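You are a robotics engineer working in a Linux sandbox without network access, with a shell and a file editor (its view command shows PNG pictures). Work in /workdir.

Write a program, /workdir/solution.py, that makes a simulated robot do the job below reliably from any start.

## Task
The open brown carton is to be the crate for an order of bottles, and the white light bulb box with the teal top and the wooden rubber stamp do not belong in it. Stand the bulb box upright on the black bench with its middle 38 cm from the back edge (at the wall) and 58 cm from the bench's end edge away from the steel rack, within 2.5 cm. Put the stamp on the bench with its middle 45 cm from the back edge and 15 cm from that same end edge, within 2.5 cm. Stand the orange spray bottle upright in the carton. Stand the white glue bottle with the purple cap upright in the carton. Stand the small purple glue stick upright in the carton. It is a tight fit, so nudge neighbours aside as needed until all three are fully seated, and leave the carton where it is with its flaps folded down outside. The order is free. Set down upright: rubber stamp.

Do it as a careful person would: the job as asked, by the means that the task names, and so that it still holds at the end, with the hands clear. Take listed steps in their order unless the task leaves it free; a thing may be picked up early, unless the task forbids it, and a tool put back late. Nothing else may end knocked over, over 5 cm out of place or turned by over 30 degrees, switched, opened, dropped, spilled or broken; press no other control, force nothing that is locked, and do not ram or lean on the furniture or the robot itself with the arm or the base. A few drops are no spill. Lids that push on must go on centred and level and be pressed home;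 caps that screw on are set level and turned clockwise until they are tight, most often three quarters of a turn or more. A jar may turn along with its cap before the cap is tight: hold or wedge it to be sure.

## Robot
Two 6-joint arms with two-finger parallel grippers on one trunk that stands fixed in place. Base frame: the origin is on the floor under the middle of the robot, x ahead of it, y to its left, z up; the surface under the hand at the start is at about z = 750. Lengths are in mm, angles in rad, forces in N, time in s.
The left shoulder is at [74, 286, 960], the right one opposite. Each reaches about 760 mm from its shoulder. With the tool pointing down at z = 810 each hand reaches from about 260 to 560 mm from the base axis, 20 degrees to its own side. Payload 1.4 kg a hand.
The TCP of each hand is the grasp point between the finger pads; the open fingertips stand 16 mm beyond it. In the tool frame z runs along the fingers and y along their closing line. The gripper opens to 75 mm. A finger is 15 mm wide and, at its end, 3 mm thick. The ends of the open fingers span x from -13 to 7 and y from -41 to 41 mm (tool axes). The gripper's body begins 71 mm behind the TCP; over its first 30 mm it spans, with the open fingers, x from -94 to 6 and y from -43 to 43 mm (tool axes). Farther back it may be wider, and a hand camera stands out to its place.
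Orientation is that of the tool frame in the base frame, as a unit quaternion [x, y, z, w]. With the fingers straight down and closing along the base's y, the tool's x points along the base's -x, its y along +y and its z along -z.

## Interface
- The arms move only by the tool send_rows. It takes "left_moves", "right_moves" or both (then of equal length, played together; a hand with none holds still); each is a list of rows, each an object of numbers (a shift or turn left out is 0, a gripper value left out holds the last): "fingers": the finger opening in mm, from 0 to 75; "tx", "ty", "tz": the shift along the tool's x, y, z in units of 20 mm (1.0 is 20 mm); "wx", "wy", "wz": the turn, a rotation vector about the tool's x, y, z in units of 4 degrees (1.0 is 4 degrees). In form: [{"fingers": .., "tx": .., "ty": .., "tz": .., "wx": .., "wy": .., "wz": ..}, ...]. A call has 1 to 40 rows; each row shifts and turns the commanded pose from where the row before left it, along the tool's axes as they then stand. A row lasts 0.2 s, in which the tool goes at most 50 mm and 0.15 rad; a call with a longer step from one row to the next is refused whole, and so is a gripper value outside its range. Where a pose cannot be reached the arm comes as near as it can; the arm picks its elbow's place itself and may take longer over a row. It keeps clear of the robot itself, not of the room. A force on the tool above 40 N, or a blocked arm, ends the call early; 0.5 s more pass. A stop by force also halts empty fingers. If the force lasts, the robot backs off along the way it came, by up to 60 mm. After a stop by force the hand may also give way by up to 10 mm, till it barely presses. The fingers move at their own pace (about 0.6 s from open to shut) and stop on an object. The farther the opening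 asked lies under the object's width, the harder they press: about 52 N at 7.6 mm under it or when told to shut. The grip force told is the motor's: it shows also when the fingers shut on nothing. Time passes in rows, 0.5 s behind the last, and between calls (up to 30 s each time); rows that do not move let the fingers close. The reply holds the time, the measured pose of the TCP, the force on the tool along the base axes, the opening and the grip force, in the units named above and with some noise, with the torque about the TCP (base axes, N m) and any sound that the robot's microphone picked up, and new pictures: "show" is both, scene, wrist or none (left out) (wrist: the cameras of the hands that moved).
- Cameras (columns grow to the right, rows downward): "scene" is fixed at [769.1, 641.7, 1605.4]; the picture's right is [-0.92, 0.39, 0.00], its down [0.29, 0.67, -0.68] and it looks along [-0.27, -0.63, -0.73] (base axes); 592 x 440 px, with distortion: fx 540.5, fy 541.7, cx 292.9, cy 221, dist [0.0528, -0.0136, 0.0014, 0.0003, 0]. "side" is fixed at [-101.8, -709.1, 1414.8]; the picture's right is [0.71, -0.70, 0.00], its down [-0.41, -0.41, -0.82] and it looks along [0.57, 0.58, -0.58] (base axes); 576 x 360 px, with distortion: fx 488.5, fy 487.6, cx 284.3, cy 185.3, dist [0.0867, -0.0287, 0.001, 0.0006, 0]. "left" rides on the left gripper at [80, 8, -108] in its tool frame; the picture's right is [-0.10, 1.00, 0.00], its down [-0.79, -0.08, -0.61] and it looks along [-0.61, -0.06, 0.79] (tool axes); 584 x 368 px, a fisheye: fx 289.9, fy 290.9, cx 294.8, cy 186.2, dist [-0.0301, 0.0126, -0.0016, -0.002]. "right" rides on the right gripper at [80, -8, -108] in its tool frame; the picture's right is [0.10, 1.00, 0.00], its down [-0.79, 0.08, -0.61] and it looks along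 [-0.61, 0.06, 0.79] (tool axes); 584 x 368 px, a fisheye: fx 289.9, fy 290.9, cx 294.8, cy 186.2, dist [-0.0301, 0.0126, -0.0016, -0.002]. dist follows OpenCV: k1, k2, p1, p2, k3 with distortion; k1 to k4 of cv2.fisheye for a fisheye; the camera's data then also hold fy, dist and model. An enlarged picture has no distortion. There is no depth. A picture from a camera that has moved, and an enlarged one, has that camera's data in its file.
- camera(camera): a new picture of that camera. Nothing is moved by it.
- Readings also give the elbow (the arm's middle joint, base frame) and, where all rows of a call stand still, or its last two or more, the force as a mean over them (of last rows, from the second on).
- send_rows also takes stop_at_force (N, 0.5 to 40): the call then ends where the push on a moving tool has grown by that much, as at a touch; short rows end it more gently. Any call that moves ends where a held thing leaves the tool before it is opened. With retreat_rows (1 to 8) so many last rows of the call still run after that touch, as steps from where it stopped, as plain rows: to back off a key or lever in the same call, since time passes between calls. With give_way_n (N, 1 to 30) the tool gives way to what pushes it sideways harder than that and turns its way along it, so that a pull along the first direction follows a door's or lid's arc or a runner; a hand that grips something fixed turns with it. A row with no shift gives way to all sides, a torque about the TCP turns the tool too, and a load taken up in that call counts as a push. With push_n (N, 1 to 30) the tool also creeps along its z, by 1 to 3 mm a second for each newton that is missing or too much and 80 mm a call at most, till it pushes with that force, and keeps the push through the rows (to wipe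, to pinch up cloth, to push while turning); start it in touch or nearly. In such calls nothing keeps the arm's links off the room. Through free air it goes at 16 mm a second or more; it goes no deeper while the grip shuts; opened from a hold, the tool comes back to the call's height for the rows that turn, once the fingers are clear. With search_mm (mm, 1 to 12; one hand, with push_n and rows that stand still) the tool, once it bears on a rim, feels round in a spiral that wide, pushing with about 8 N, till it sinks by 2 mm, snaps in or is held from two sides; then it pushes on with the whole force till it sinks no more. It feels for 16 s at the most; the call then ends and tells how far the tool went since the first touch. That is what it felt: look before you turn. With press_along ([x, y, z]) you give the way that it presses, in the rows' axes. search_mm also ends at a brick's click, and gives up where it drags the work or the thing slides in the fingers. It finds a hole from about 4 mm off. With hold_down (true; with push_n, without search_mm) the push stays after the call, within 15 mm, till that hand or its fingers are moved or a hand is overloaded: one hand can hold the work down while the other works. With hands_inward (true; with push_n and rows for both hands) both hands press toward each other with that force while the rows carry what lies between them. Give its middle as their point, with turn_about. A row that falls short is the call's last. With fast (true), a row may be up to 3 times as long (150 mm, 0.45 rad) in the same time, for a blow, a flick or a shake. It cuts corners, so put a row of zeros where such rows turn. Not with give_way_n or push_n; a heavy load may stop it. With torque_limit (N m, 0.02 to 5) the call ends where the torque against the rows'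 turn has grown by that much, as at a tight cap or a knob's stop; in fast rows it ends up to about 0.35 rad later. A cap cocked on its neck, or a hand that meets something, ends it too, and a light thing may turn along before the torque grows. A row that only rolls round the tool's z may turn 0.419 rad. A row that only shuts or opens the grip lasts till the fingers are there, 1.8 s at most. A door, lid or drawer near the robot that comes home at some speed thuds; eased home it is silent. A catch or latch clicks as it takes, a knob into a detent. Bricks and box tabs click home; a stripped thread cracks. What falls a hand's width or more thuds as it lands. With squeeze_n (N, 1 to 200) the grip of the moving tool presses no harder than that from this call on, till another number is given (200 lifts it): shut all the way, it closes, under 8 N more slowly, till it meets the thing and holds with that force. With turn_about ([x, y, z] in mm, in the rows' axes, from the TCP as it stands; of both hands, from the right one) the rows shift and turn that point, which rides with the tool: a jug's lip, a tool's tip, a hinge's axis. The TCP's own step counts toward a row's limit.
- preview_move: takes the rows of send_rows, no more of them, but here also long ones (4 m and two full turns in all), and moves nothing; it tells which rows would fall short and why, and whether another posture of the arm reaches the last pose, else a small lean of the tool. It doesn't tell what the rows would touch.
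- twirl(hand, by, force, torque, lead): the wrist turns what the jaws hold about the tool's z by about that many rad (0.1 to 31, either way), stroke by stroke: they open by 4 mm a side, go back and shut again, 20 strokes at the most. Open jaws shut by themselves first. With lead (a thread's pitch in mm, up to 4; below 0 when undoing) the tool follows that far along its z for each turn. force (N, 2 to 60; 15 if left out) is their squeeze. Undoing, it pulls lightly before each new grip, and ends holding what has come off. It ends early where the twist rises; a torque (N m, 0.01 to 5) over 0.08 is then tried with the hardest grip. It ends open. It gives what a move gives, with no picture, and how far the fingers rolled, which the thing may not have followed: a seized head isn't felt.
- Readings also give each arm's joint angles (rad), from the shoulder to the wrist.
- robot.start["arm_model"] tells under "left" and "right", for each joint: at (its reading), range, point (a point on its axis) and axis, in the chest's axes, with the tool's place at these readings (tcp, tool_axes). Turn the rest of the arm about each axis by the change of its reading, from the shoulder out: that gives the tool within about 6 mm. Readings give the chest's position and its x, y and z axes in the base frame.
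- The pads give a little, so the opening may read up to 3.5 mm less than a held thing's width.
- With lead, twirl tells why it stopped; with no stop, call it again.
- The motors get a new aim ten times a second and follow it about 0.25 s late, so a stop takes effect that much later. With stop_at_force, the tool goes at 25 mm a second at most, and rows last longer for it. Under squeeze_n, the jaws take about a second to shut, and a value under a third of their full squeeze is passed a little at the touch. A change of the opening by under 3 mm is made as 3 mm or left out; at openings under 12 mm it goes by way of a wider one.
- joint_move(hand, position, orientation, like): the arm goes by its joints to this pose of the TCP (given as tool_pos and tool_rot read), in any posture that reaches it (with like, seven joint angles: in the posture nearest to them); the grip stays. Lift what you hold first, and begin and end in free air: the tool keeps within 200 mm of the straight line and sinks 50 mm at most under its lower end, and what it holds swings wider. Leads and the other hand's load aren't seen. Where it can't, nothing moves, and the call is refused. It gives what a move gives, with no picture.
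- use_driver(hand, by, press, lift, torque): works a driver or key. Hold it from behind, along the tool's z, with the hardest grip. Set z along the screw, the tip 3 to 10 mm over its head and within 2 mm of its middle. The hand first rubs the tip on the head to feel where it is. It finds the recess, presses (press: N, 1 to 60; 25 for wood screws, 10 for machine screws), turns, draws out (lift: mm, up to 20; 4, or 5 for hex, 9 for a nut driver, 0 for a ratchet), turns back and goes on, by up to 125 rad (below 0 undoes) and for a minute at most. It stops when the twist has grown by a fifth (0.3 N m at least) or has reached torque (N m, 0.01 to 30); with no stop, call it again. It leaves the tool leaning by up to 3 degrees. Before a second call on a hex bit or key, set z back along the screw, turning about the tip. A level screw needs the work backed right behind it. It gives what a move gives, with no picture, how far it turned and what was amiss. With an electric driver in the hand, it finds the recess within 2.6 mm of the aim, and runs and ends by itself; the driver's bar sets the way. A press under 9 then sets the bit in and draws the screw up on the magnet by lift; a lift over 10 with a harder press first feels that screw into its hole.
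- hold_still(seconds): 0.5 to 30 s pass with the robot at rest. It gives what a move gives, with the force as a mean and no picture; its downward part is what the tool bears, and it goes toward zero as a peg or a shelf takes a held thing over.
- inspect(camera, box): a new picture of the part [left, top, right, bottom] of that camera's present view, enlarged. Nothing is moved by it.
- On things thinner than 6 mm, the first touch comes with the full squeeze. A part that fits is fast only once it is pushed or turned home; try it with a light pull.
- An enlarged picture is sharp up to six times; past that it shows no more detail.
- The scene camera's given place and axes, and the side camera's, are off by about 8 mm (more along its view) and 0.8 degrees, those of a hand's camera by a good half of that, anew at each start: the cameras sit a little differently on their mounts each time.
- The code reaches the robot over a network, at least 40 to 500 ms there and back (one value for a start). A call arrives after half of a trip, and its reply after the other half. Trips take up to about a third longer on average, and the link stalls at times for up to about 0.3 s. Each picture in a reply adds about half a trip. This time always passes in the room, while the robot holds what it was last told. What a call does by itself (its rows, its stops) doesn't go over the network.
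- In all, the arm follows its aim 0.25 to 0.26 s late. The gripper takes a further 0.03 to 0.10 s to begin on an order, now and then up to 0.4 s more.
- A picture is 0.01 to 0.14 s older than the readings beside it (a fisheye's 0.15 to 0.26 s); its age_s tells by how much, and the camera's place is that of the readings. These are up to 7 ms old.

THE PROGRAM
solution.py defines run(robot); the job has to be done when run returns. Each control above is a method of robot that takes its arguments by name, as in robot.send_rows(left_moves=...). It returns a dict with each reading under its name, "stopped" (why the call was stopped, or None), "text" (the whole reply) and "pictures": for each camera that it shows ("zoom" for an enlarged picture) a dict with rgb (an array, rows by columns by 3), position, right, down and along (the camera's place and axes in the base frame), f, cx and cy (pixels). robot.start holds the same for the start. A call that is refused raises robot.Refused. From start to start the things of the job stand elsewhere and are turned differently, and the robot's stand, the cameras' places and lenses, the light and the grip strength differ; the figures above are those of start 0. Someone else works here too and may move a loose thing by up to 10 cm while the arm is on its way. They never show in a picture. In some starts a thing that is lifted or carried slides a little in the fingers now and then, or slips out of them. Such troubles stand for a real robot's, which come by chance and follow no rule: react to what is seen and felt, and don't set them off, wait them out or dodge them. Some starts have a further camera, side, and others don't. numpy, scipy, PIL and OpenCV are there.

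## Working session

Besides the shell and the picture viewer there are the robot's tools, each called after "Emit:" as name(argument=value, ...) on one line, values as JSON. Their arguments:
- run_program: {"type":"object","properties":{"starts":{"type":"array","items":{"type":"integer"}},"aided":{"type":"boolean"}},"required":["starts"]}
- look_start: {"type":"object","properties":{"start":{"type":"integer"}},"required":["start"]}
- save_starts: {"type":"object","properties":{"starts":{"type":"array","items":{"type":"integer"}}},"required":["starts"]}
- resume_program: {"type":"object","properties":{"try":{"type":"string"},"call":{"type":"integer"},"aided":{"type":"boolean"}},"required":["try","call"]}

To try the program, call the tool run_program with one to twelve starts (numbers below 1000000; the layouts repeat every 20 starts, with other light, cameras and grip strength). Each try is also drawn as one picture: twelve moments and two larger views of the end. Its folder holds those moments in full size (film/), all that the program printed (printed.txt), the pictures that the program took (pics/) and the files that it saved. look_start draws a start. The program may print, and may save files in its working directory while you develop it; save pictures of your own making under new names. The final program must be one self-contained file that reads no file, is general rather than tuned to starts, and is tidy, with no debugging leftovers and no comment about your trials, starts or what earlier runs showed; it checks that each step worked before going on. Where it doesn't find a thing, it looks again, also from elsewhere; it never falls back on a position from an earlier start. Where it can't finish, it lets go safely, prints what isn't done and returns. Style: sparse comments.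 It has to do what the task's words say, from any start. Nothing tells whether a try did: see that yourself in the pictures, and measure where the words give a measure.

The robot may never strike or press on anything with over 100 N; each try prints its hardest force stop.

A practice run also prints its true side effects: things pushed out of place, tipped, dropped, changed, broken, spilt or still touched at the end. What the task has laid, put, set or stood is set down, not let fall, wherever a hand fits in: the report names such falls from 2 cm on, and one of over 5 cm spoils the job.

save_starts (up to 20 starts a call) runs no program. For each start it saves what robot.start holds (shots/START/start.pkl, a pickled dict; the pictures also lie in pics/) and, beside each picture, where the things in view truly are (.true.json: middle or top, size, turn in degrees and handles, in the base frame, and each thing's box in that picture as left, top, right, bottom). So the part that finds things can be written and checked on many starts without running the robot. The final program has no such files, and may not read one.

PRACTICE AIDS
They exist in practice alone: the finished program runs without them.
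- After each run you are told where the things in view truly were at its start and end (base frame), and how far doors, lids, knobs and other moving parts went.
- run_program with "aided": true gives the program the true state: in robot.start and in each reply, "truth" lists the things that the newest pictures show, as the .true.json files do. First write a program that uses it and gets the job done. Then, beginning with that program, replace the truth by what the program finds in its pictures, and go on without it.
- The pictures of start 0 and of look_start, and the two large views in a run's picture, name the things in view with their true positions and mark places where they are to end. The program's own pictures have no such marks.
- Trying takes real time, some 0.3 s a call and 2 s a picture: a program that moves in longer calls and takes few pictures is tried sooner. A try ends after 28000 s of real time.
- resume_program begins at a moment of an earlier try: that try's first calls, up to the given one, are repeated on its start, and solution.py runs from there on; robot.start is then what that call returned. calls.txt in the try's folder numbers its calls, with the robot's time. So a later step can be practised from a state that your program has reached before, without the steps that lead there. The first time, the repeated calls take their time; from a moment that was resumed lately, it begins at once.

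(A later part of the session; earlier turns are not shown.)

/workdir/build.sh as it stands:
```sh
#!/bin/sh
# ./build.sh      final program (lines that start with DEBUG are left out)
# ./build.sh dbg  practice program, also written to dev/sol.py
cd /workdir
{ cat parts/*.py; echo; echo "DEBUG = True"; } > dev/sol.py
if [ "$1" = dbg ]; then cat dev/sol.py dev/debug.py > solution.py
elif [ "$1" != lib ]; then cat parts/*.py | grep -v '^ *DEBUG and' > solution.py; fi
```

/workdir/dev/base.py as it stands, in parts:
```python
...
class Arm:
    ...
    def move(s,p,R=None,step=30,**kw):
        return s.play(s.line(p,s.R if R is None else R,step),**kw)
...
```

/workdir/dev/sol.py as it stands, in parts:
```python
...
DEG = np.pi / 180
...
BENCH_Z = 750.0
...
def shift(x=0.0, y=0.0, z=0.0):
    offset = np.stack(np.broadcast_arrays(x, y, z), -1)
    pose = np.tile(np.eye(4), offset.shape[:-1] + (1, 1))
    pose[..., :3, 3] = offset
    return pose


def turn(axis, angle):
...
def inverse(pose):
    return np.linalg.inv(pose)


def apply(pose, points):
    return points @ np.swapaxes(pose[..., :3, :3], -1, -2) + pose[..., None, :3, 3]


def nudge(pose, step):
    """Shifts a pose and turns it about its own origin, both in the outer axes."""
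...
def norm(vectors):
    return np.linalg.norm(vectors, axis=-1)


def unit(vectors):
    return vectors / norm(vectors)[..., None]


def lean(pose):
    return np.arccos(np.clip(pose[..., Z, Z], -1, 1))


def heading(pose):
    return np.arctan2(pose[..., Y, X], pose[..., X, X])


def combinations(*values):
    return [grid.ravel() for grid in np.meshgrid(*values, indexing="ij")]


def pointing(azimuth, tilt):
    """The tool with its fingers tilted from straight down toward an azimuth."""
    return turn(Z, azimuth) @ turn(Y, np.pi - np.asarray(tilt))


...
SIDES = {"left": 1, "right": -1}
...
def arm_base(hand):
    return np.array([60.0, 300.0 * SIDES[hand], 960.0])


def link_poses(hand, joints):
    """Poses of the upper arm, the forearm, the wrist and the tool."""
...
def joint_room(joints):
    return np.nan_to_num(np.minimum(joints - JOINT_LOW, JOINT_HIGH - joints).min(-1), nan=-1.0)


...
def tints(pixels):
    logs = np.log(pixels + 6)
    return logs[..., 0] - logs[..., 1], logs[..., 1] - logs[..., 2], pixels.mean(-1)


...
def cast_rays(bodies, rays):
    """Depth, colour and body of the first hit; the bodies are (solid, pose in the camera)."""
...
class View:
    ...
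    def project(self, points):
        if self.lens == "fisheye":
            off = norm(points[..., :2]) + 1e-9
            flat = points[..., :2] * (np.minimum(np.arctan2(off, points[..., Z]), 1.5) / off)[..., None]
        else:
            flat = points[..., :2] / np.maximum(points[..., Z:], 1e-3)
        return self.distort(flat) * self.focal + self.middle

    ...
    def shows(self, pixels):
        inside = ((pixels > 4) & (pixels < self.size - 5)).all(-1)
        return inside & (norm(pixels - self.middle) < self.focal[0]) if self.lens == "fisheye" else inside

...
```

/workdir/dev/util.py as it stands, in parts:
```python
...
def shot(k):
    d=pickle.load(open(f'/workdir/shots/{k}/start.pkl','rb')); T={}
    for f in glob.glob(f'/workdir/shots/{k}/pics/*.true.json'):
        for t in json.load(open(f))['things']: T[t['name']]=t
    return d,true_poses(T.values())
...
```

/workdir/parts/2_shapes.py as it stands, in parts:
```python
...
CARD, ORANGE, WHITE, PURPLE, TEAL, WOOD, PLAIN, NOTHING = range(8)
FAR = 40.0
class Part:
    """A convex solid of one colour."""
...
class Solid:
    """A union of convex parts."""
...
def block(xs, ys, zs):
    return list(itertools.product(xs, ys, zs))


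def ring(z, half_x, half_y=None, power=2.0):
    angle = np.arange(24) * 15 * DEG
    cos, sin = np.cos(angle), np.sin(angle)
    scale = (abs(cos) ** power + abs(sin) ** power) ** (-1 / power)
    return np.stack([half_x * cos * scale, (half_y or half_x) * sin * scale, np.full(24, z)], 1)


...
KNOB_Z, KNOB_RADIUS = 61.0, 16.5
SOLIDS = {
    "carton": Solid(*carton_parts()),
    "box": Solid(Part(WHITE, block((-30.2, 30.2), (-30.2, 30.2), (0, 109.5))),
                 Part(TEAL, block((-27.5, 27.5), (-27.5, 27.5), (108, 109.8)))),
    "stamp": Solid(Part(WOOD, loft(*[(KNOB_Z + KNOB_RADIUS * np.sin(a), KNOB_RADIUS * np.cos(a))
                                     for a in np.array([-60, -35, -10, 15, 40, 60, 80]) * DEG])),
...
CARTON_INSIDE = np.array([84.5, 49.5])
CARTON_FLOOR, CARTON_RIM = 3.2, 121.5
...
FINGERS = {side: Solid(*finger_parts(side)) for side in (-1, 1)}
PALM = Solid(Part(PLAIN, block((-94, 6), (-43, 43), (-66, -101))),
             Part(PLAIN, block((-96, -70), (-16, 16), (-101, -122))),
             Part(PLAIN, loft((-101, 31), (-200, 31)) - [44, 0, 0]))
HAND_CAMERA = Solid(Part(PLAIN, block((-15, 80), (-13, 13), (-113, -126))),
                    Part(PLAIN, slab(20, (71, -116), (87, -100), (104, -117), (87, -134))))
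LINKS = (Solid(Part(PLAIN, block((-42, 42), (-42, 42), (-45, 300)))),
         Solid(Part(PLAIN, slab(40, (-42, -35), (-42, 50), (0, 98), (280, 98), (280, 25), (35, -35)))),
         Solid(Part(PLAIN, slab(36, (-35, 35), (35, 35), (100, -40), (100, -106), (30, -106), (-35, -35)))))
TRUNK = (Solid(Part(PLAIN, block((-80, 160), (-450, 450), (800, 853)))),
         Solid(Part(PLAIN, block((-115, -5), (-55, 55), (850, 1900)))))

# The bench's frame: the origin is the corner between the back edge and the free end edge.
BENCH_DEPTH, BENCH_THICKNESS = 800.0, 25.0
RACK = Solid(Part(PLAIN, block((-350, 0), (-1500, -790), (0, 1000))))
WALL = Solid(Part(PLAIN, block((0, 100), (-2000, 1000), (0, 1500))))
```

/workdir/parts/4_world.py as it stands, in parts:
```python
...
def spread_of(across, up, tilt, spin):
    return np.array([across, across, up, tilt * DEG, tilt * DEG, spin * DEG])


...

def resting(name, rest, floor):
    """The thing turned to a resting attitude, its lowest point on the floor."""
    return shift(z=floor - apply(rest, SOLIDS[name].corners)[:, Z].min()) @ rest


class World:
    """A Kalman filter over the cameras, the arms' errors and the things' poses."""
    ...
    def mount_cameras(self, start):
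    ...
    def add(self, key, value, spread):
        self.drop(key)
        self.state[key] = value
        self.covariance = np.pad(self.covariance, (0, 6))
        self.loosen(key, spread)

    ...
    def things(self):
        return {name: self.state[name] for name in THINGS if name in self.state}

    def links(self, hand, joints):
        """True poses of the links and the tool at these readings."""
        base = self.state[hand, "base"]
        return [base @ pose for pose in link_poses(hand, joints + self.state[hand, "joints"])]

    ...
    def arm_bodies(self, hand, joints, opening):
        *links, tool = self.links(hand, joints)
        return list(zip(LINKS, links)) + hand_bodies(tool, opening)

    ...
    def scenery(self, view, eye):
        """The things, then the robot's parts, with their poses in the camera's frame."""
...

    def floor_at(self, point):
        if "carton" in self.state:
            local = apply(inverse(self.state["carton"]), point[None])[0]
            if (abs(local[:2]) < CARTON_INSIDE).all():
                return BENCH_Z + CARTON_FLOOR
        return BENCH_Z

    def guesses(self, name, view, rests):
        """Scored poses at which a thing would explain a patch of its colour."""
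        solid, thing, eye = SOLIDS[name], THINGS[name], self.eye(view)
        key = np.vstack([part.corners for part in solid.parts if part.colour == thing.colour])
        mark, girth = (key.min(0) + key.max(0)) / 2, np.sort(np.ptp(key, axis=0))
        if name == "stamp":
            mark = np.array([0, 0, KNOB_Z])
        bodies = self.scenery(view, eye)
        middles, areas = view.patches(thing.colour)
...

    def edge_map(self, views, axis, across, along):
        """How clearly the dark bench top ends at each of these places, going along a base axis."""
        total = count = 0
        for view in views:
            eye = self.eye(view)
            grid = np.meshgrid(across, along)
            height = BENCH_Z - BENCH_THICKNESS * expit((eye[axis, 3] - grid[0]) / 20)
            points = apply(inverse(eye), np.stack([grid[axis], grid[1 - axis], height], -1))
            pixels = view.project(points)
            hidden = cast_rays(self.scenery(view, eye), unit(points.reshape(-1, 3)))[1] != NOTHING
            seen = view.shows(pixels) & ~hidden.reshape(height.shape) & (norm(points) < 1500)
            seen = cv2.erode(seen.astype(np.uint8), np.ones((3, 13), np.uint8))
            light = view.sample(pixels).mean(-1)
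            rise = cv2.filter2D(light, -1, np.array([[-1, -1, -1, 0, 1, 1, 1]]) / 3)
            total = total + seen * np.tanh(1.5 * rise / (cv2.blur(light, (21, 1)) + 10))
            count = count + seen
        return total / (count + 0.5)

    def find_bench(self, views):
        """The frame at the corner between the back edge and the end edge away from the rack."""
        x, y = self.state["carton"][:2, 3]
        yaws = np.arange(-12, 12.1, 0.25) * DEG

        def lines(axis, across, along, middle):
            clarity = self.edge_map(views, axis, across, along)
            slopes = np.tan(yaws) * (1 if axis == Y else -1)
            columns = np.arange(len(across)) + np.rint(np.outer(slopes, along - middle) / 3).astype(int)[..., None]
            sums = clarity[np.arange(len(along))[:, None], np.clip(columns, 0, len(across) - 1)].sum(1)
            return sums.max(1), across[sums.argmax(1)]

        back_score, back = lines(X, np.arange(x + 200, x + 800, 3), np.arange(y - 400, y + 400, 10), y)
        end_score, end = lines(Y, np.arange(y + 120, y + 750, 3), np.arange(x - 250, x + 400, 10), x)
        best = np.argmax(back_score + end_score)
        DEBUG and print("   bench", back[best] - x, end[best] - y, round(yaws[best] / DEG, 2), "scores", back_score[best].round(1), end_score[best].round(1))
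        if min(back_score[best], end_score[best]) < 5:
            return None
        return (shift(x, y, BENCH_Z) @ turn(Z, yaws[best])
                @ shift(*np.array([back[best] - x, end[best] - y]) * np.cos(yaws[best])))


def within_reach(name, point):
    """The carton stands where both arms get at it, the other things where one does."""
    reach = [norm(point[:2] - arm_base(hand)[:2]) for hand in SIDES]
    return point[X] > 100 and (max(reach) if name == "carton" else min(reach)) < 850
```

```bash
cd /workdir; python3 - <<'E'
s=open('parts/4_world.py').read()
a=s.index("    def edge_map("); b=s.index("    def find_bench(")
s=s[:a]+'''    def bench_sight(self, view, x, y):
        """The colours at these places on the bench top, and whether they are in plain view."""
        eye = self.eye(view)
        points = apply(inverse(eye), np.stack([x, y, np.full(x.shape, BENCH_Z)], -1))
        pixels = view.project(points)
        hit = cast_rays(self.scenery(view, eye), unit(points.reshape(-1, 3)))[1].reshape(x.shape)
        return view.sample(pixels), (view.shows(pixels) & (hit == NOTHING)).astype(np.uint8)

    def edge_map(self, views, axis, across, along):
        """How clearly the colour changes at each of these places, going along a base axis."""
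        total = count = 0
        grid = np.meshgrid(across, along)
        for view in views:
            colours, seen = self.bench_sight(view, grid[axis], grid[1 - axis])
            weight = cv2.erode(seen, np.ones((3, 13), np.uint8)) * (grid[0] > self.eye(view)[axis, 3])
            change = norm(cv2.filter2D(colours, -1, np.array([[-1, -1, 0, 1, 1]]) / 2))
            total = total + weight * change / (cv2.dilate(change, np.ones((1, 21), np.uint8)) + 25)
            count = count + weight
        return total / (count + 0.5)

'''+s[b:]
s=s.replace('''

def within_reach(''','''
    def find_clutter(self, view, bench):
        """Low blocks over whatever else lies on the bench."""
        x, y = np.meshgrid(np.arange(25 - BENCH_DEPTH, -100, 5), np.arange(-1050, -25, 5))
        x, y = np.moveaxis(apply(bench, np.stack([x, y, 0 * x], -1))[..., :2], -1, 0)
        colours, seen = self.bench_sight(view, x, y)
        red, yellow, light = tints(cv2.blur(colours, (3, 3)))
        odd = cv2.erode(seen, np.ones((5, 5), np.uint8)) * (np.hypot(red, yellow) > 0.4) * (light > 25)
        count, labels, stats, _ = cv2.connectedComponentsWithStats(cv2.dilate(odd, np.ones((3, 3), np.uint8)))
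        for label in range(1, count):
            if stats[label, cv2.CC_STAT_AREA] > 60:
                spot = np.stack([x[labels == label], y[labels == label]], 1).astype(np.float32)
                corners = cv2.boxPoints(cv2.minAreaRect(spot))
                yield Solid(Part(PLAIN, [(*corner, BENCH_Z + z) for corner in corners for z in (0, 45)]))


def within_reach(''')
open('parts/4_world.py','w').write(s)
s=open('parts/2_shapes.py').read()
s=s.replace("BENCH_DEPTH, BENCH_THICKNESS = 800.0, 25.0","BENCH_DEPTH = 800.0")
s=s.replace('''(850, 1900)))))
''','''(850, 1900)))),
         *[Solid(Part(PLAIN, block((15, 105), (255 * side, 345 * side), (850, 1000)))) for side in (-1, 1)])
''')
s+='''GOALS = {"box": shift(-380, -580), "stamp": shift(-450, -150)}
BOTTLES = ("stick", "glue", "spray")


'''
s=s.replace("1500))))\n\n\nGOALS","1500))))\nGOALS").replace("1500))))\n\nGOALS","1500))))\nGOALS")
open('parts/2_shapes.py','w').write(s)
E
cat > parts/5_planning.py <<'E'
# ---------------------------------------------------------------- planning

RANDOM = np.random.default_rng(0)
ANY_WAY = np.arange(0, 360, 15)
OPEN = 75.0


def grips_at(height, width, azimuths, tilts, cost=0.0, ahead=0.0):
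    azimuth, tilt = combinations(np.array(azimuths) * DEG, np.array(tilts) * DEG)
    poses = turn(Z, azimuth) @ shift(ahead, 0, height) @ pointing(0.0, tilt)
    return poses, np.full(len(poses), width), cost + 0.3 * (tilt - 0.4) ** 2


# For each thing: poses of the tool in its frame, its width there, and how little the grip is liked.
GRIPS = {name: [np.concatenate(field) for field in zip(*kinds)] for name, kinds in {
    "box": [grips_at(height, 60.4, ANY_WAY[::6], range(-20, 81, 5), cost, ahead)
            for height, cost, ahead in ((90, 0, 0), (97, 0.2, 0), (97, 0.5, -10))],
    "stamp": [grips_at(KNOB_Z, 33, ANY_WAY, range(-16, 73, 8))],
    "stick": [grips_at(height, 25, ANY_WAY, range(-16, 81, 8), cost) for height, cost in ((76, 0), (86, 0.2))],
    "glue": [grips_at(143, 29.2, ANY_WAY, range(-8, 81, 8))],
    "spray": [grips_at(210, 23.2, (0, 180), range(-20, 81, 5)),
              grips_at(149, 27, ANY_WAY, (65, 75, 85), 2.0)],
}.items()}


def opening_for(width, spare):
    return np.minimum(width + 2 * spare, OPEN)


def tightness(gap):
    return np.exp((6 - np.maximum(gap, -20)) / 2.5)


def strain(joints):
    room = joint_room(joints)
    return np.where(room > 0.05, np.exp((0.08 - room) / 0.06), np.inf)


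def gap_to(bodies, solid, poses, spacing):
    """The least distance of a solid from the bodies, for each of its poses."""
    flat = poses.reshape(-1, 4, 4)
    gap, skin = np.full(len(flat), FAR), solid.skin(spacing).astype(np.float32)
    radius = norm(solid.high - solid.low) / 2
    for other, place in bodies:
        local = (inverse(place) @ flat).astype(np.float32)
        centre = apply(local, solid.centre[None])[:, 0]
        away = norm(np.maximum(0, np.maximum(other.low - centre, centre - other.high)))
        near = np.nonzero(away < radius + FAR)[0]
        for some in np.array_split(near, len(near) // 300 + 1):
            gap[some] = np.minimum(gap[some], other.distance(apply(local[some], skin)).min(-1))
    return gap.reshape(poses.shape[:-2])


def slab_to(height):
    return Solid(Part(PLAIN, block((-500, 2000), (-2000, 2000), (0, height)))), np.eye(4)


def sample(costs, count):
    """Indices of cheap entries, picked loosely so that they differ."""
    order = np.argsort(costs + 0.5 * RANDOM.exponential(size=len(costs)))[:count]
    return order[np.isfinite(costs[order])]


@dataclass
class Stop:
    """Where a thing is taken or left, with the ways out from there as steps from that pose."""
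    cost: float
    pose: np.ndarray
    bare: np.ndarray
    laden: np.ndarray


@dataclass
class Plan:
    cost: float
    hand: str
    grip: np.ndarray
    width: float
    take: Stop
    leave: Stop


class Planner:
    """Grips, ways and routes for one arm, and for the thing it is to move."""

    def __init__(self, world, hand, fixtures, name=None):
        self.world, self.hand, self.name = world, hand, name
        self.things = [(SOLIDS[other], pose) for other, pose in world.things.items() if other != name]
        self.bodies = self.things + fixtures + [slab_to(BENCH_Z + 5)]

    def finger_gap(self, bodies, tools, opening):
        return np.minimum(*[gap_to(bodies, finger, tools @ shift(y=side * opening / 2), 5)
                            for side, finger in FINGERS.items()])

    def hand_gap(self, bodies, tools, opening):
        return np.min([self.finger_gap(bodies, tools, opening), gap_to(bodies, PALM, tools, 12) - 3,
                       gap_to(bodies, HAND_CAMERA, tools, 9) - 4], 0)

    def arm_gap(self, joints, opening):
        _, fore, wrist, tools = self.world.links(self.hand, joints)
        return np.min([self.hand_gap(self.bodies, tools, opening), gap_to(self.bodies, LINKS[1], fore, 25) - 10,
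                       gap_to(self.bodies, LINKS[2], wrist, 25) - 10], 0)

    def lifts(self, poses, height, swing, count):
        """Steps up from each pose that let the thing's top lean toward the arm at the end."""
        outward = unit((poses[..., :3, 3] - arm_base(self.hand)) * [1, 1, 0])
        part = np.linspace(0, 1, count)[:, None]
        spin = np.cross(outward, [0, 0, 1])[..., None, :] * swing * DEG * part ** 2
        return np.concatenate([np.broadcast_to(part * [0, 0, height], spin.shape), spin], -1)

    def reach_cost(self, poses, grips):
        """A first rating, by the joints alone, of holding the thing at a pose and above it."""
        height = np.where(self.world.in_carton(poses[..., :3, 3]), CARTON_RIM + 5, 40)
        raised = shift(z=height) @ nudge(poses, self.lifts(poses, 0, 8, 2)[..., 1, :])
        return sum(strain(self.world.joints(self.hand, pose @ grips)) for pose in (poses, raised))

    def stop(self, pose, grip, width, spare):
        """The best ways out from holding the thing at this pose: with it, and without it."""
        tool, opening, solid = pose @ grip, opening_for(width, spare), SOLIDS[self.name]
        back, part = -tool[:3, Z], np.array([0, 0.1, 0.22, 0.36, 0.55, 0.75, 1])[:, None]
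        bare = np.array([part * [*unit(way) * length, 0, 0, 0] for length in (65, 110)
                         for way in (back, back + [0, 0, 1], back + [0, 0, 9])])
        tools = nudge(tool, bare)
        joints = self.world.joints(self.hand, tools)
        gaps, own = self.arm_gap(joints, opening), self.hand_gap([(solid, pose)], tools, opening)
        bare_cost = (strain(joints).max(1) + tightness(gaps.min(1)) + 0.5 * tightness(own.min(1))
                     + tightness(np.minimum(gaps, own)[:, -1] - 12) + 0.002 * norm(bare[:, -1]))
        laden = np.array([self.lifts(pose, height, swing, 9) for height, swing in
                          ((50, 0), (145, 0), (147, 6), (150, 12), (155, 22))])
        poses = nudge(pose, laden)
        joints = self.world.joints(self.hand, poses @ grip)
        gaps = self.arm_gap(joints, width)
        own = gap_to(self.things, solid, shift(z=10) @ poses, 6)
        own = np.where(own > own[:, :1] - 1, np.maximum(own, 8), own)
        laden_cost = (strain(joints).max(1) + tightness(gaps.min(1)) + tightness(own.min(1))
                      + tightness(np.minimum(gaps[:, -1], gap_to(self.things, solid, poses[:, -1], 6)) - 12)
                      + norm(laden[:, -1, 3:]) + 0.001 * laden[:, -1, Z])
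        return Stop(bare_cost.min() + laden_cost.min(), pose, bare[bare_cost.argmin()], laden[laden_cost.argmin()])

    def grip_costs(self, pose):
        grips, widths, liking = GRIPS[self.name]
        costs = liking + self.reach_cost(pose, grips)
        able = np.isfinite(costs)
        costs[able] += tightness(self.arm_gap(self.world.joints(self.hand, pose @ grips[able]),
                                              opening_for(widths[able], TAKE_SPARE)))
        costs[able] += tightness(self.hand_gap([(SOLIDS[self.name], np.eye(4))], grips[able],
                                               opening_for(widths[able], TAKE_SPARE)))
        return np.where(costs < HOPELESS, costs, np.inf)

    def likely_pairs(self, grips, widths, grip_costs, targets, target_costs, count):
        """Promising pairs of a grip and a target."""
        able, free = np.nonzero(np.isfinite(grip_costs))[0], np.nonzero(np.isfinite(target_costs))[0]
        grip, target = combinations(able, free)
        keep = RANDOM.permutation(len(grip))[:12000]
        grip, target = grip[keep], target[keep]
        costs = grip_costs[grip] + target_costs[target] + self.reach_cost(targets[target], grips[grip])
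        keep = sample(costs, 400)
        grip, target = grip[keep], target[keep]
        joints = self.world.joints(self.hand, targets[target] @ grips[grip])
        costs = costs[keep] + tightness(self.arm_gap(joints, opening_for(widths[grip], LEAVE_SPARE)))
        keep = sample(np.where(costs < HOPELESS, costs, np.inf), count)
        return zip(grip[keep], target[keep])

    def transfers(self, targets, target_costs):
        grips, widths, liking = GRIPS[self.name]
        pose, takes = self.world.state[self.name], {}
        for grip, target in self.likely_pairs(grips, widths, self.grip_costs(pose), targets, target_costs, 16):
            if grip not in takes:
                takes[grip] = self.stop(pose, grips[grip], widths[grip], TAKE_SPARE)
            leave = self.stop(targets[target], grips[grip], widths[grip], LEAVE_SPARE)
            leave.cost += target_costs[target]
            yield Plan(liking[grip] + takes[grip].cost + leave.cost,
                       self.hand, grips[grip], widths[grip], takes[grip], leave)

    def leaves(self, grip, width, targets, target_costs):
        for _, target in self.likely_pairs(grip[None], np.array([width]), np.zeros(1), targets, target_costs, 12):
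            leave = self.stop(targets[target], grip, width, LEAVE_SPARE)
            leave.cost += target_costs[target]
            yield leave

    def onward_costs(self, poses, targets, target_costs):
        """A first rating of moving the thing from each of these poses to the best of the targets."""
        grips, _, liking = GRIPS[self.name]
        some, best = RANDOM.permutation(len(grips))[:100], sample(target_costs, 60)
        ends = (self.reach_cost(targets[best, None], grips[some]) + target_costs[best, None]).min(0, initial=np.inf)
        ends += liking[some]
        keep = sample(ends, 30)
        return (self.reach_cost(poses[:, None], grips[some[keep]]) + ends[keep]).min(1, initial=np.inf)

    def transit_gap(self, joints, opening, grip):
        gap = self.arm_gap(joints, opening)
        if grip is None:
            return gap
        poses = self.world.links(self.hand, joints)[-1] @ inverse(grip)
        return np.minimum(gap, gap_to(self.bodies, SOLIDS[self.name], poses, 10))

    def route(self, start, goal, opening, grip=None):
        """Joint angles to pass through on a clear way, or None."""
        ends = np.array([start, goal])
        end_gaps = self.transit_gap(ends, opening, grip)
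        end_places = link_poses(self.hand, ends)[-1][:, :3, 3]

        def clear(a, b):
            joints = np.linspace(a, b, int(norm((b - a) * JOINT_SWEEP) / 15) + 2)
            away = norm(link_poses(self.hand, joints)[-1][:, None, :3, 3] - end_places)
            needed = np.minimum((end_gaps - 3 + 0.12 * away).min(1), TRANSIT_GAP)
            return (self.transit_gap(joints, opening, grip) >= needed).all()

        if clear(start, goal):
            return ends
        for scatter in (0.2, 0.4):
            stops = (start + RANDOM.uniform(-0.1, 1.1, (300, 1)) * (goal - start)
                     + scatter * (RANDOM.normal(size=(300, 6)) * [1, 0.7, 0.7, 0.8, 0.6, 0.8] - [0, 0.6, 0.3, 0, 0, 0]))
            stops = stops[joint_room(stops) > 0.1]
            nodes = np.vstack([ends, stops[self.transit_gap(stops, opening, grip) > TRANSIT_GAP + 3]])
            lengths, passed = norm((nodes[:, None] - nodes) * JOINT_SWEEP) + 60, set()
            for _ in range(120):
                before = dijkstra(lengths, indices=1, return_predecessors=True)[1]
                if before[0] < 0:
                    break
                path = [0]
                while path[-1] != 1:
                    path.append(before[path[-1]])
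                for a, b in zip(path, path[1:]):
                    if (a, b) not in passed and not clear(nodes[a], nodes[b]):
                        lengths[a, b] = lengths[b, a] = np.inf
                        break
                    passed.add((a, b))
                else:
                    return nodes[path]
        return None

    def viewpoints(self, point):
        """Joint angles at which the hand's camera has this point in plain view."""
        count, offset = 1500, point - arm_base(self.hand)
        azimuth, tilt, roll, distance = RANDOM.uniform([-0.8, 0, -1.2, 230], [0.8, 1.1, 1.2, 560], (count, 4)).T
        tools = pointing(np.arctan2(offset[Y], offset[X]) + azimuth, tilt) @ turn(Z, roll)
        sight = self.world.state[self.hand][:3, 3] + distance[:, None] * [-0.35, 0, 0.94]
        tools[:, :3, 3] = point - apply(tools, sight[:, None])[:, 0]
        joints = self.world.joints(self.hand, tools)
        joints = joints[(joint_room(joints) > 0.12) & (tools[:, X, 3] > 200)]
        return joints[self.arm_gap(joints, OPEN) > TRANSIT_GAP + 3]


TAKE_SPARE, LEAVE_SPARE = 13.0, 8.0
TRANSIT_GAP = 24.0
HOPELESS = 14.0
JOINT_SWEEP = np.array([500, 500, 400, 280, 220, 130])


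def footprints(name, poses):
    """How far the part of a thing that is inside the carton extends in each direction."""
    corners = SOLIDS[name].corners
    return (apply(poses, corners[corners[:, Z] < CARTON_RIM])[..., :2] @ ring(0, 1)[:, :2].T).max(-2)


def crowding(these, those):
    return tightness((-these[:, None] - np.roll(those, 12, -1)).max(-1) - 1).astype(np.float32)


def carton_slots(world, name):
    """Upright poses in the carton, with their footprints and how tight they are."""
    carton, yaws = world.state["carton"], ANY_WAY[:1] if name == "stick" else ANY_WAY[:12]
    u, v, yaw = combinations(np.arange(-68, 69, 4), np.arange(-32, 33, 4), yaws * DEG)
    poses = shift(u, v, CARTON_FLOOR) @ turn(Z, yaw)
    extents = footprints(name, poses)
    costs = tightness(np.tile(CARTON_INSIDE, 2) - extents[:, ::6]).sum(1)
    for other, pose in world.things.items():
        if other not in (name, "carton") and world.in_carton(middle_of(other, pose)):
            costs += crowding(extents, footprints(other, inverse(carton) @ pose[None]))[:, 0]
    keep = sample(np.where(costs < HOPELESS, costs, np.inf), 300)
    return carton @ poses[keep], extents[keep], costs[keep]


def turned(poses, costs, yaws):
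    """Each pose at each of these further turns about its upright axis."""
    return (poses[:, None] @ turn(Z, yaws * DEG)).reshape(-1, 4, 4), np.repeat(costs, len(yaws))


def packing_targets(world, name, later):
    """Poses in the carton, rated also by the room they leave for the bottles that come later."""
    poses, extents, costs = carton_slots(world, name)
    ahead, before = np.zeros((len(poses), 1), np.float32), None
    for other in later:
        slots, other_extents, other_costs = carton_slots(world, other)
        both, source = turned(slots, other_costs, ANY_WAY[::12])[0], world.state[other][None]
        reach = np.min([Planner(world, hand, [], other).onward_costs(both, source, np.zeros(1)) for hand in SIDES], 0)
        other_costs = other_costs + np.minimum(reach.reshape(-1, 2).min(1), 4)
        between_them = 0 if before is None else crowding(before, other_extents)
        ahead = (ahead[..., None] + between_them).min(1, initial=np.inf) + crowding(extents, other_extents) + other_costs
        ahead, before = ahead.astype(np.float32), other_extents
    costs = costs + np.minimum(ahead.min(1, initial=np.inf), HOPELESS / 2)
    return turned(poses, costs, ANY_WAY if name == "stick" else ANY_WAY[::12])


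E
python3 - <<'E'
s=open('/workdir/parts/4_world.py').read()
a=s.index("    def floor_at("); b=s.index("    def guesses(")
s=s[:a]+'''    def in_carton(self, points):
        if "carton" not in self.state:
            return False
        local = apply(inverse(self.state["carton"]), points[..., None, :])[..., 0, :2]
        return (abs(local) < CARTON_INSIDE).all(-1)

    def floor_at(self, point):
        return BENCH_Z + CARTON_FLOOR * self.in_carton(point)

'''+s[b:]
s=s.replace('''def resting(''','''def middle_of(name, pose):
    return apply(pose, SOLIDS[name].centre[None])[0]


def resting(''')
open('/workdir/parts/4_world.py','w').write(s)
E
./build.sh lib; cd dev; cat > t_plan.py <<'E'
from util import *
sol.DEBUG=False
def watch(w,hand):
    p=np.array([250,430*SIDES[hand],1140.]); c=w.state['carton'][:3,3]-p
    return w.joints(hand,shift(*p)@pointing(np.arctan2(c[1],c[0]),45*DEG))
def desc(p,w):
    t=p.take.pose@p.grip; l=p.leave.pose@p.grip; loc=inverse(w.state['carton'])@p.leave.pose
    return f"{p.hand[0]} {p.cost:.1f}({p.take.cost:.1f}+{p.leave.cost:.1f}) t{180-lean(t)/DEG:.0f} z{p.grip[2,3]:.0f}"+(f" [{loc[0,3]:.0f},{loc[1,3]:.0f},{heading(loc)/DEG:.0f}]" if w.in_carton(p.leave.pose[:3,3]) else '')
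for k in map(int,sys.argv[1:]):
    d,T=shot(k); w=World(); w.mount_cameras(d)
    for n,P in T.items(): w.add(n,P,spread_of(1,1,1,1))
    c=T['carton'][:3,3]; bench=shift(c[0]+570,c[1]+400,750)
    if 'stamp' not in T: w.add('stamp',shift(c[0]+21,c[1]+21,753)@turn(Z,np.pi/2),spread_of(1,1,1,1))
    W={h:watch(w,h) for h in SIDES}
    def fx(h):
        o='left' if h=='right' else 'right'
        return w.arm_bodies(o,W[o],75)+[(s,np.eye(4)) for s in TRUNK]+[(RACK,bench),(WALL,bench)]
    out=[]; t0=time.time()
    for i,n in enumerate(('box','stamp','stick','glue','spray')):
        if n in GOALS: tg=turned((bench@GOALS[n])[None],np.zeros(1),ANY_WAY)
        else: tg=packing_targets(w,n,BOTTLES[BOTTLES.index(n)+1:])
        plans=sorted([p for h in SIDES for p in Planner(w,h,fx(h),n).transfers(*tg)],key=lambda p:p.cost)
        if not plans: out.append(n+' NONE'); w.state[n]=tg[0][np.argmin(tg[1])]; continue
        p=plans[0]; pl=Planner(w,p.hand,fx(p.hand),n)
        a=w.joints(p.hand,nudge(p.take.pose,p.take.laden[-1])@p.grip); b=w.joints(p.hand,nudge(p.leave.pose,p.leave.laden[-1])@p.grip)
        r1=Planner(w,p.hand,fx(p.hand)).route(W[p.hand],w.joints(p.hand,nudge(p.take.pose@p.grip,p.take.bare[-1])),opening_for(p.width,13)) if np.isfinite(p.cost) else None
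        r2=pl.route(a,b,p.width,p.grip) if np.isfinite(p.cost) else None
        out.append(n+' '+desc(p,w)+' r'+''.join('X' if r is None else str(len(r)) for r in (r1,r2))); w.state[n]=p.leave.pose
    print(k,' | '.join(out),round(time.time()-t0),flush=True)
E
export OMP_NUM_THREADS=1; (python3 t_plan.py $(seq 0 9) > o1.txt 2>&1 &  python3 t_plan.py $(seq 10 19) > o2.txt 2>&1; wait); cat o1.txt o2.txt
```

```text
0 box r 9.1(8.2+0.7) t15 z97 r23 | stamp l 8.2(7.7+0.5) t24 z61 r23 | stick r 2.9(0.3+2.4) t0 z86 [-8,24,-30] r23 | glue r 1.9(0.2+1.7) t40 z143 [-44,-4,120] r23 | spray r 1.7(0.2+1.3) t55 z210 [36,0,45] r23 8
1 box NONE | stamp l 8.4(7.9+0.5) t24 z61 r33 | stick l 2.7(0.2+2.4) t40 z76 [8,-24,-90] r23 | glue l 2.0(0.2+1.7) t48 z143 [52,0,-90] r23 | spray l 1.7(0.2+1.4) t45 z210 [-40,0,60] r23 6
2 box NONE | stamp l 8.2(7.7+0.5) t24 z61 r33 | stick r 11.9(0.5+11.2) t48 z86 [-4,-24,90] r23 | glue l 2.0(0.3+1.7) t40 z143 [-44,4,-120] r23 | spray l 1.9(0.2+1.5) t55 z210 [40,0,120] r33 5
3 box r 18.2(16.6+1.4) t25 z97 r23 | stamp l 10.2(9.8+0.5) t16 z61 r23 | stick r 3.4(0.3+2.9) t0 z86 [-12,-24,-75] r23 | glue l 1.9(0.2+1.6) t56 z143 [-44,8,45] r33 | spray l 1.4(0.2+1.1) t45 z210 [36,0,135] r23 5
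4 box NONE | stamp l 8.3(7.8+0.5) t24 z61 r33 | stick r 4.8(0.2+4.3) t48 z86 [-8,-24,-60] r23 | glue r 2.0(0.2+1.6) t56 z143 [-52,0,90] r23 | spray r 2.1(0.6+1.4) t65 z210 [36,4,-45] r23 6
5 box r 9.0(8.1+0.7) t15 z97 r23 | stamp l 8.9(7.7+1.2) t24 z61 r33 | stick r 3.8(0.3+3.4) t48 z76 [-8,-24,30] r33 | glue r 2.0(0.2+1.7) t40 z143 [-52,4,-90] r23 | spray r 1.7(0.2+1.4) t45 z210 [36,4,135] r23 6
6 box NONE | stamp l 8.2(7.7+0.5) t24 z61 r33 | stick r 5.2(0.3+4.9) t40 z76 [-4,-24,180] r33 | glue r 2.0(0.3+1.7) t40 z143 [-44,4,60] r23 | spray r 2.1(0.3+1.6) t80 z210 [40,0,120] r23 6
7 box NONE | stamp l 8.2(7.7+0.5) t24 z61 r33 | stick r 20.0(1.2+18.8) t40 z76 [12,-16,-90] r22 | glue l 2.6(0.2+2.3) t40 z143 [52,4,-75] r23 | spray l 1.8(0.2+1.4) t55 z210 [-40,0,-120] r23 4
8 box NONE | stamp l 8.2(7.7+0.5) t24 z61 r33 | stick r 5.1(0.2+4.7) t40 z86 [-4,-24,75] r23 | glue r 2.0(0.3+1.6) t56 z143 [-48,4,90] r33 | spray l 1.8(0.2+1.5) t50 z210 [40,0,-60] r23 4
9 box NONE | stamp l 24.7(24.1+0.6) t32 z61 r33 | stick NONE | glue r 2.0(0.2+1.7) t40 z143 [-48,0,105] r23 | spray l 2.3(0.2+2.0) t60 z210 [48,-0,-90] r23 5
10 box r 9.5(8.1+1.1) t15 z97 r23 | stamp l 8.4(8.0+0.5) t24 z61 r33 | stick r 4.0(0.3+3.5) t0 z86 [-4,24,-45] r33 | glue l 2.0(0.2+1.7) t56 z143 [-48,0,-75] r23 | spray r 2.0(0.2+1.7) t50 z210 [36,-4,45] r23 9
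11 box r 16.3(15.4+0.7) t20 z97 r23 | stamp l 8.2(7.7+0.5) t24 z61 r33 | stick l 4.4(0.6+3.5) t40 z86 [12,-24,-75] r33 | glue r 2.0(0.2+1.7) t40 z143 [44,8,135] r23 | spray l 1.4(0.2+1.1) t50 z210 [-36,0,-135] r23 9
Traceback (most recent call last):
  File "/workdir/dev/t_plan.py", line 23, in <module>
    if not plans: out.append(n+' NONE'); w.state[n]=tg[0][np.argmin(tg[1])]; continue
                                                          ~~~~~~~~~^^^^^^^
ValueError: attempt to get argmin of an empty sequence
```

```bash
cd /workdir/dev; cat > t_box.py <<'E'
from util import *
d,T=shot(0); w=World(); w.mount_cameras(d)
for n,P in T.items(): w.add(n,P,spread_of(1,1,1,1))
pl=Planner(w,'right',[],'box'); C=[(SOLIDS['carton'],T['carton'])]
B=shift(*T['box'][:3,3])
for z,ahead in ((90,0),(97,0),(103,0),(97,-10),(97,10),(103,10),(103,-10)):
  for az in (0,90,-90):
    row=[]
    for tilt in (0,10,20,30,40,50,60):
        g=turn(Z,az*DEG)@shift(ahead,0,z)@pointing(0.,tilt*DEG); t=(B@g)[None]
        row.append('%3.0f/%3.0f/%2.0f'%(pl.finger_gap(C,t,75.)[0],gap_to(C,HAND_CAMERA,t,9)[0],pl.hand_gap([(SOLIDS['box'],B)],t,75.)[0]))
    print('box',z,ahead,az,' '.join(row))
S=shift(*T['stamp'][:3,3])
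for op in (47,59):
 for az in (-135,-90,-45,0,45):
    row=[]
    for tilt in (-10,0,10,20,30,40):
        g=shift(0,0,KNOB_Z+3)@pointing(az*DEG,tilt*DEG); t=(S@g)[None]
        row.append('%3.0f/%3.0f/%3.0f'%(pl.finger_gap(C,t,float(op))[0],gap_to(C,PALM,t,9)[0],gap_to(C,HAND_CAMERA,t,9)[0]))
    print('stamp',op,az,' '.join(row))
E
python3 t_box.py
```

```text
box 90 0 0  -1/ 40/ 8  -0/ 40/ 8  -1/ 36/ 8  -1/ 37/ 8  -1/ 31/ 8  -1/ 27/ 8  -1/ 25/ 8
box 90 0 90  -1/ 40/ 8  -1/ 40/ 8  -0/ 36/ 8  -1/ 37/ 8  -1/ 31/ 8  -1/ 27/ 8  -1/ 26/ 8
box 90 0 -90  -1/ 40/ 8  -1/ 40/ 8  -1/ 32/ 8  -1/ 23/ 8  -1/ 23/ 8  -1/ 16/ 8  -1/ 12/ 8
box 97 0 0  -0/ 40/ 8   2/ 40/ 8  -0/ 40/ 8  -1/ 37/ 8  -1/ 32/ 8  -1/ 30/ 8  -1/ 26/ 8
box 97 0 90   0/ 40/ 8   3/ 40/ 8  -0/ 40/ 8  -1/ 37/ 8  -1/ 32/ 8  -1/ 30/ 8  -1/ 27/ 8
box 97 0 -90  -1/ 40/ 8  -0/ 40/ 8   2/ 40/ 8   0/ 23/ 8  -1/ 23/ 8  -1/ 20/ 8  -1/ 14/ 8
box 103 0 0   0/ 40/ 8   4/ 40/ 8   4/ 40/ 8  -0/ 38/ 8  -1/ 37/ 8  -1/ 31/ 8  -1/ 29/ 8
box 103 0 90   1/ 40/ 8   3/ 40/ 8   4/ 40/ 8  -0/ 38/ 8  -1/ 37/ 8  -1/ 31/ 8  -1/ 29/ 8
box 103 0 -90  -0/ 40/ 8   2/ 40/ 8   4/ 40/ 8   3/ 28/ 8   0/ 25/ 8  -1/ 21/ 8  -1/ 16/ 8
box 97 -10 0   2/ 40/ 8  -1/ 40/ 8  -1/ 40/ 8  -1/ 40/ 8  -1/ 37/ 8  -1/ 33/ 8  -1/ 32/ 8
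box 97 -10 90   2/ 40/ 8  -0/ 40/ 8  -1/ 40/ 8  -1/ 40/ 8  -1/ 37/ 8  -1/ 35/ 8  -1/ 32/ 8
box 97 -10 -90   2/ 40/ 8  -1/ 40/ 8  -1/ 40/ 8  -1/ 31/ 8  -1/ 30/ 8  -1/ 23/ 8  -1/ 20/ 8
box 97 10 0  -1/ 40/ 8  -1/ 40/ 8  -0/ 40/ 8   2/ 32/ 8  -1/ 30/ 8  -1/ 23/ 8  -1/ 21/ 8
box 97 10 90  -1/ 40/ 8  -1/ 40/ 8   0/ 40/ 8   2/ 32/ 8  -1/ 31/ 8  -1/ 23/ 8  -1/ 21/ 8
box 97 10 -90  -1/ 40/ 8  -1/ 40/ 8  -1/ 40/ 8  -1/ 22/ 8  -1/ 17/ 8  -1/ 14/ 8  -1/  7/ 8
box 103 10 0  -1/ 40/ 8  -1/ 40/ 8  -0/ 40/ 8   2/ 33/ 8   1/ 31/ 8  -1/ 28/ 8  -1/ 24/ 8
box 103 10 90  -1/ 40/ 8  -1/ 40/ 8   1/ 40/ 8   3/ 35/ 8   2/ 31/ 8  -1/ 28/ 8  -1/ 24/ 8
box 103 10 -90  -1/ 40/ 8  -1/ 40/ 8  -1/ 40/ 8  -1/ 25/ 8  -1/ 17/ 8  -1/ 16/ 8  -1/  8/ 8
box 103 -10 0   2/ 40/ 8  -0/ 40/ 8  -0/ 40/ 8  -1/ 40/ 8  -1/ 39/ 8  -1/ 36/ 8  -1/ 33/ 8
box 103 -10 90   2/ 40/ 8  -0/ 40/ 8  -0/ 40/ 8  -1/ 40/ 8  -1/ 39/ 8  -1/ 36/ 8  -1/ 33/ 8
box 103 -10 -90   4/ 40/ 8   2/ 40/ 8   0/ 40/ 8  -1/ 31/ 8  -1/ 31/ 8  -1/ 28/ 8  -1/ 22/ 8
stamp 47 -135   3/  6/ 40   3/ 10/ 40   3/  8/ 38   3/  6/ 36   3/  6/ 30   1/  3/ 28
stamp 47 -90  -1/ -1/ 40  -1/  9/ 40  -1/  8/ 27  -1/  4/ 24  -1/  0/ 18  -1/ -1/ 16
stamp 47 -45  -1/  4/ 40  -1/  9/ 40   0/ 12/ 40   7/ 10/ 34   3/  7/ 28  -1/ -1/ 27
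stamp 47 0  -1/  0/ 40  -1/  9/ 40  -1/  8/ 27  -1/  4/ 16  -1/  0/ 16  -1/ -1/  9
stamp 47 45  -1/  5/ 40  -1/ 10/ 40   3/  8/ 30   3/  6/ 13   3/  6/  5   3/  6/  2
stamp 59 -135  -1/  6/ 40  -1/ 10/ 40  -1/  8/ 38  -1/  6/ 36  -1/  6/ 30  -1/  3/ 28
stamp 59 -90  -1/ -1/ 40  -1/  9/ 40  -1/  8/ 27  -1/  4/ 24  -1/  0/ 18  -1/ -1/ 16
stamp 59 -45  -1/  4/ 40  -1/  9/ 40   0/ 12/ 40   2/ 10/ 34   1/  7/ 28  -1/ -1/ 27
stamp 59 0  -1/  0/ 40  -1/  9/ 40  -1/  8/ 27  -1/  4/ 16  -1/  0/ 16  -1/ -1/  9
stamp 59 45  -1/  5/ 40  -1/ 10/ 40  -1/  8/ 30  -1/  6/ 13  -1/  6/  5  -1/  6/  2
```

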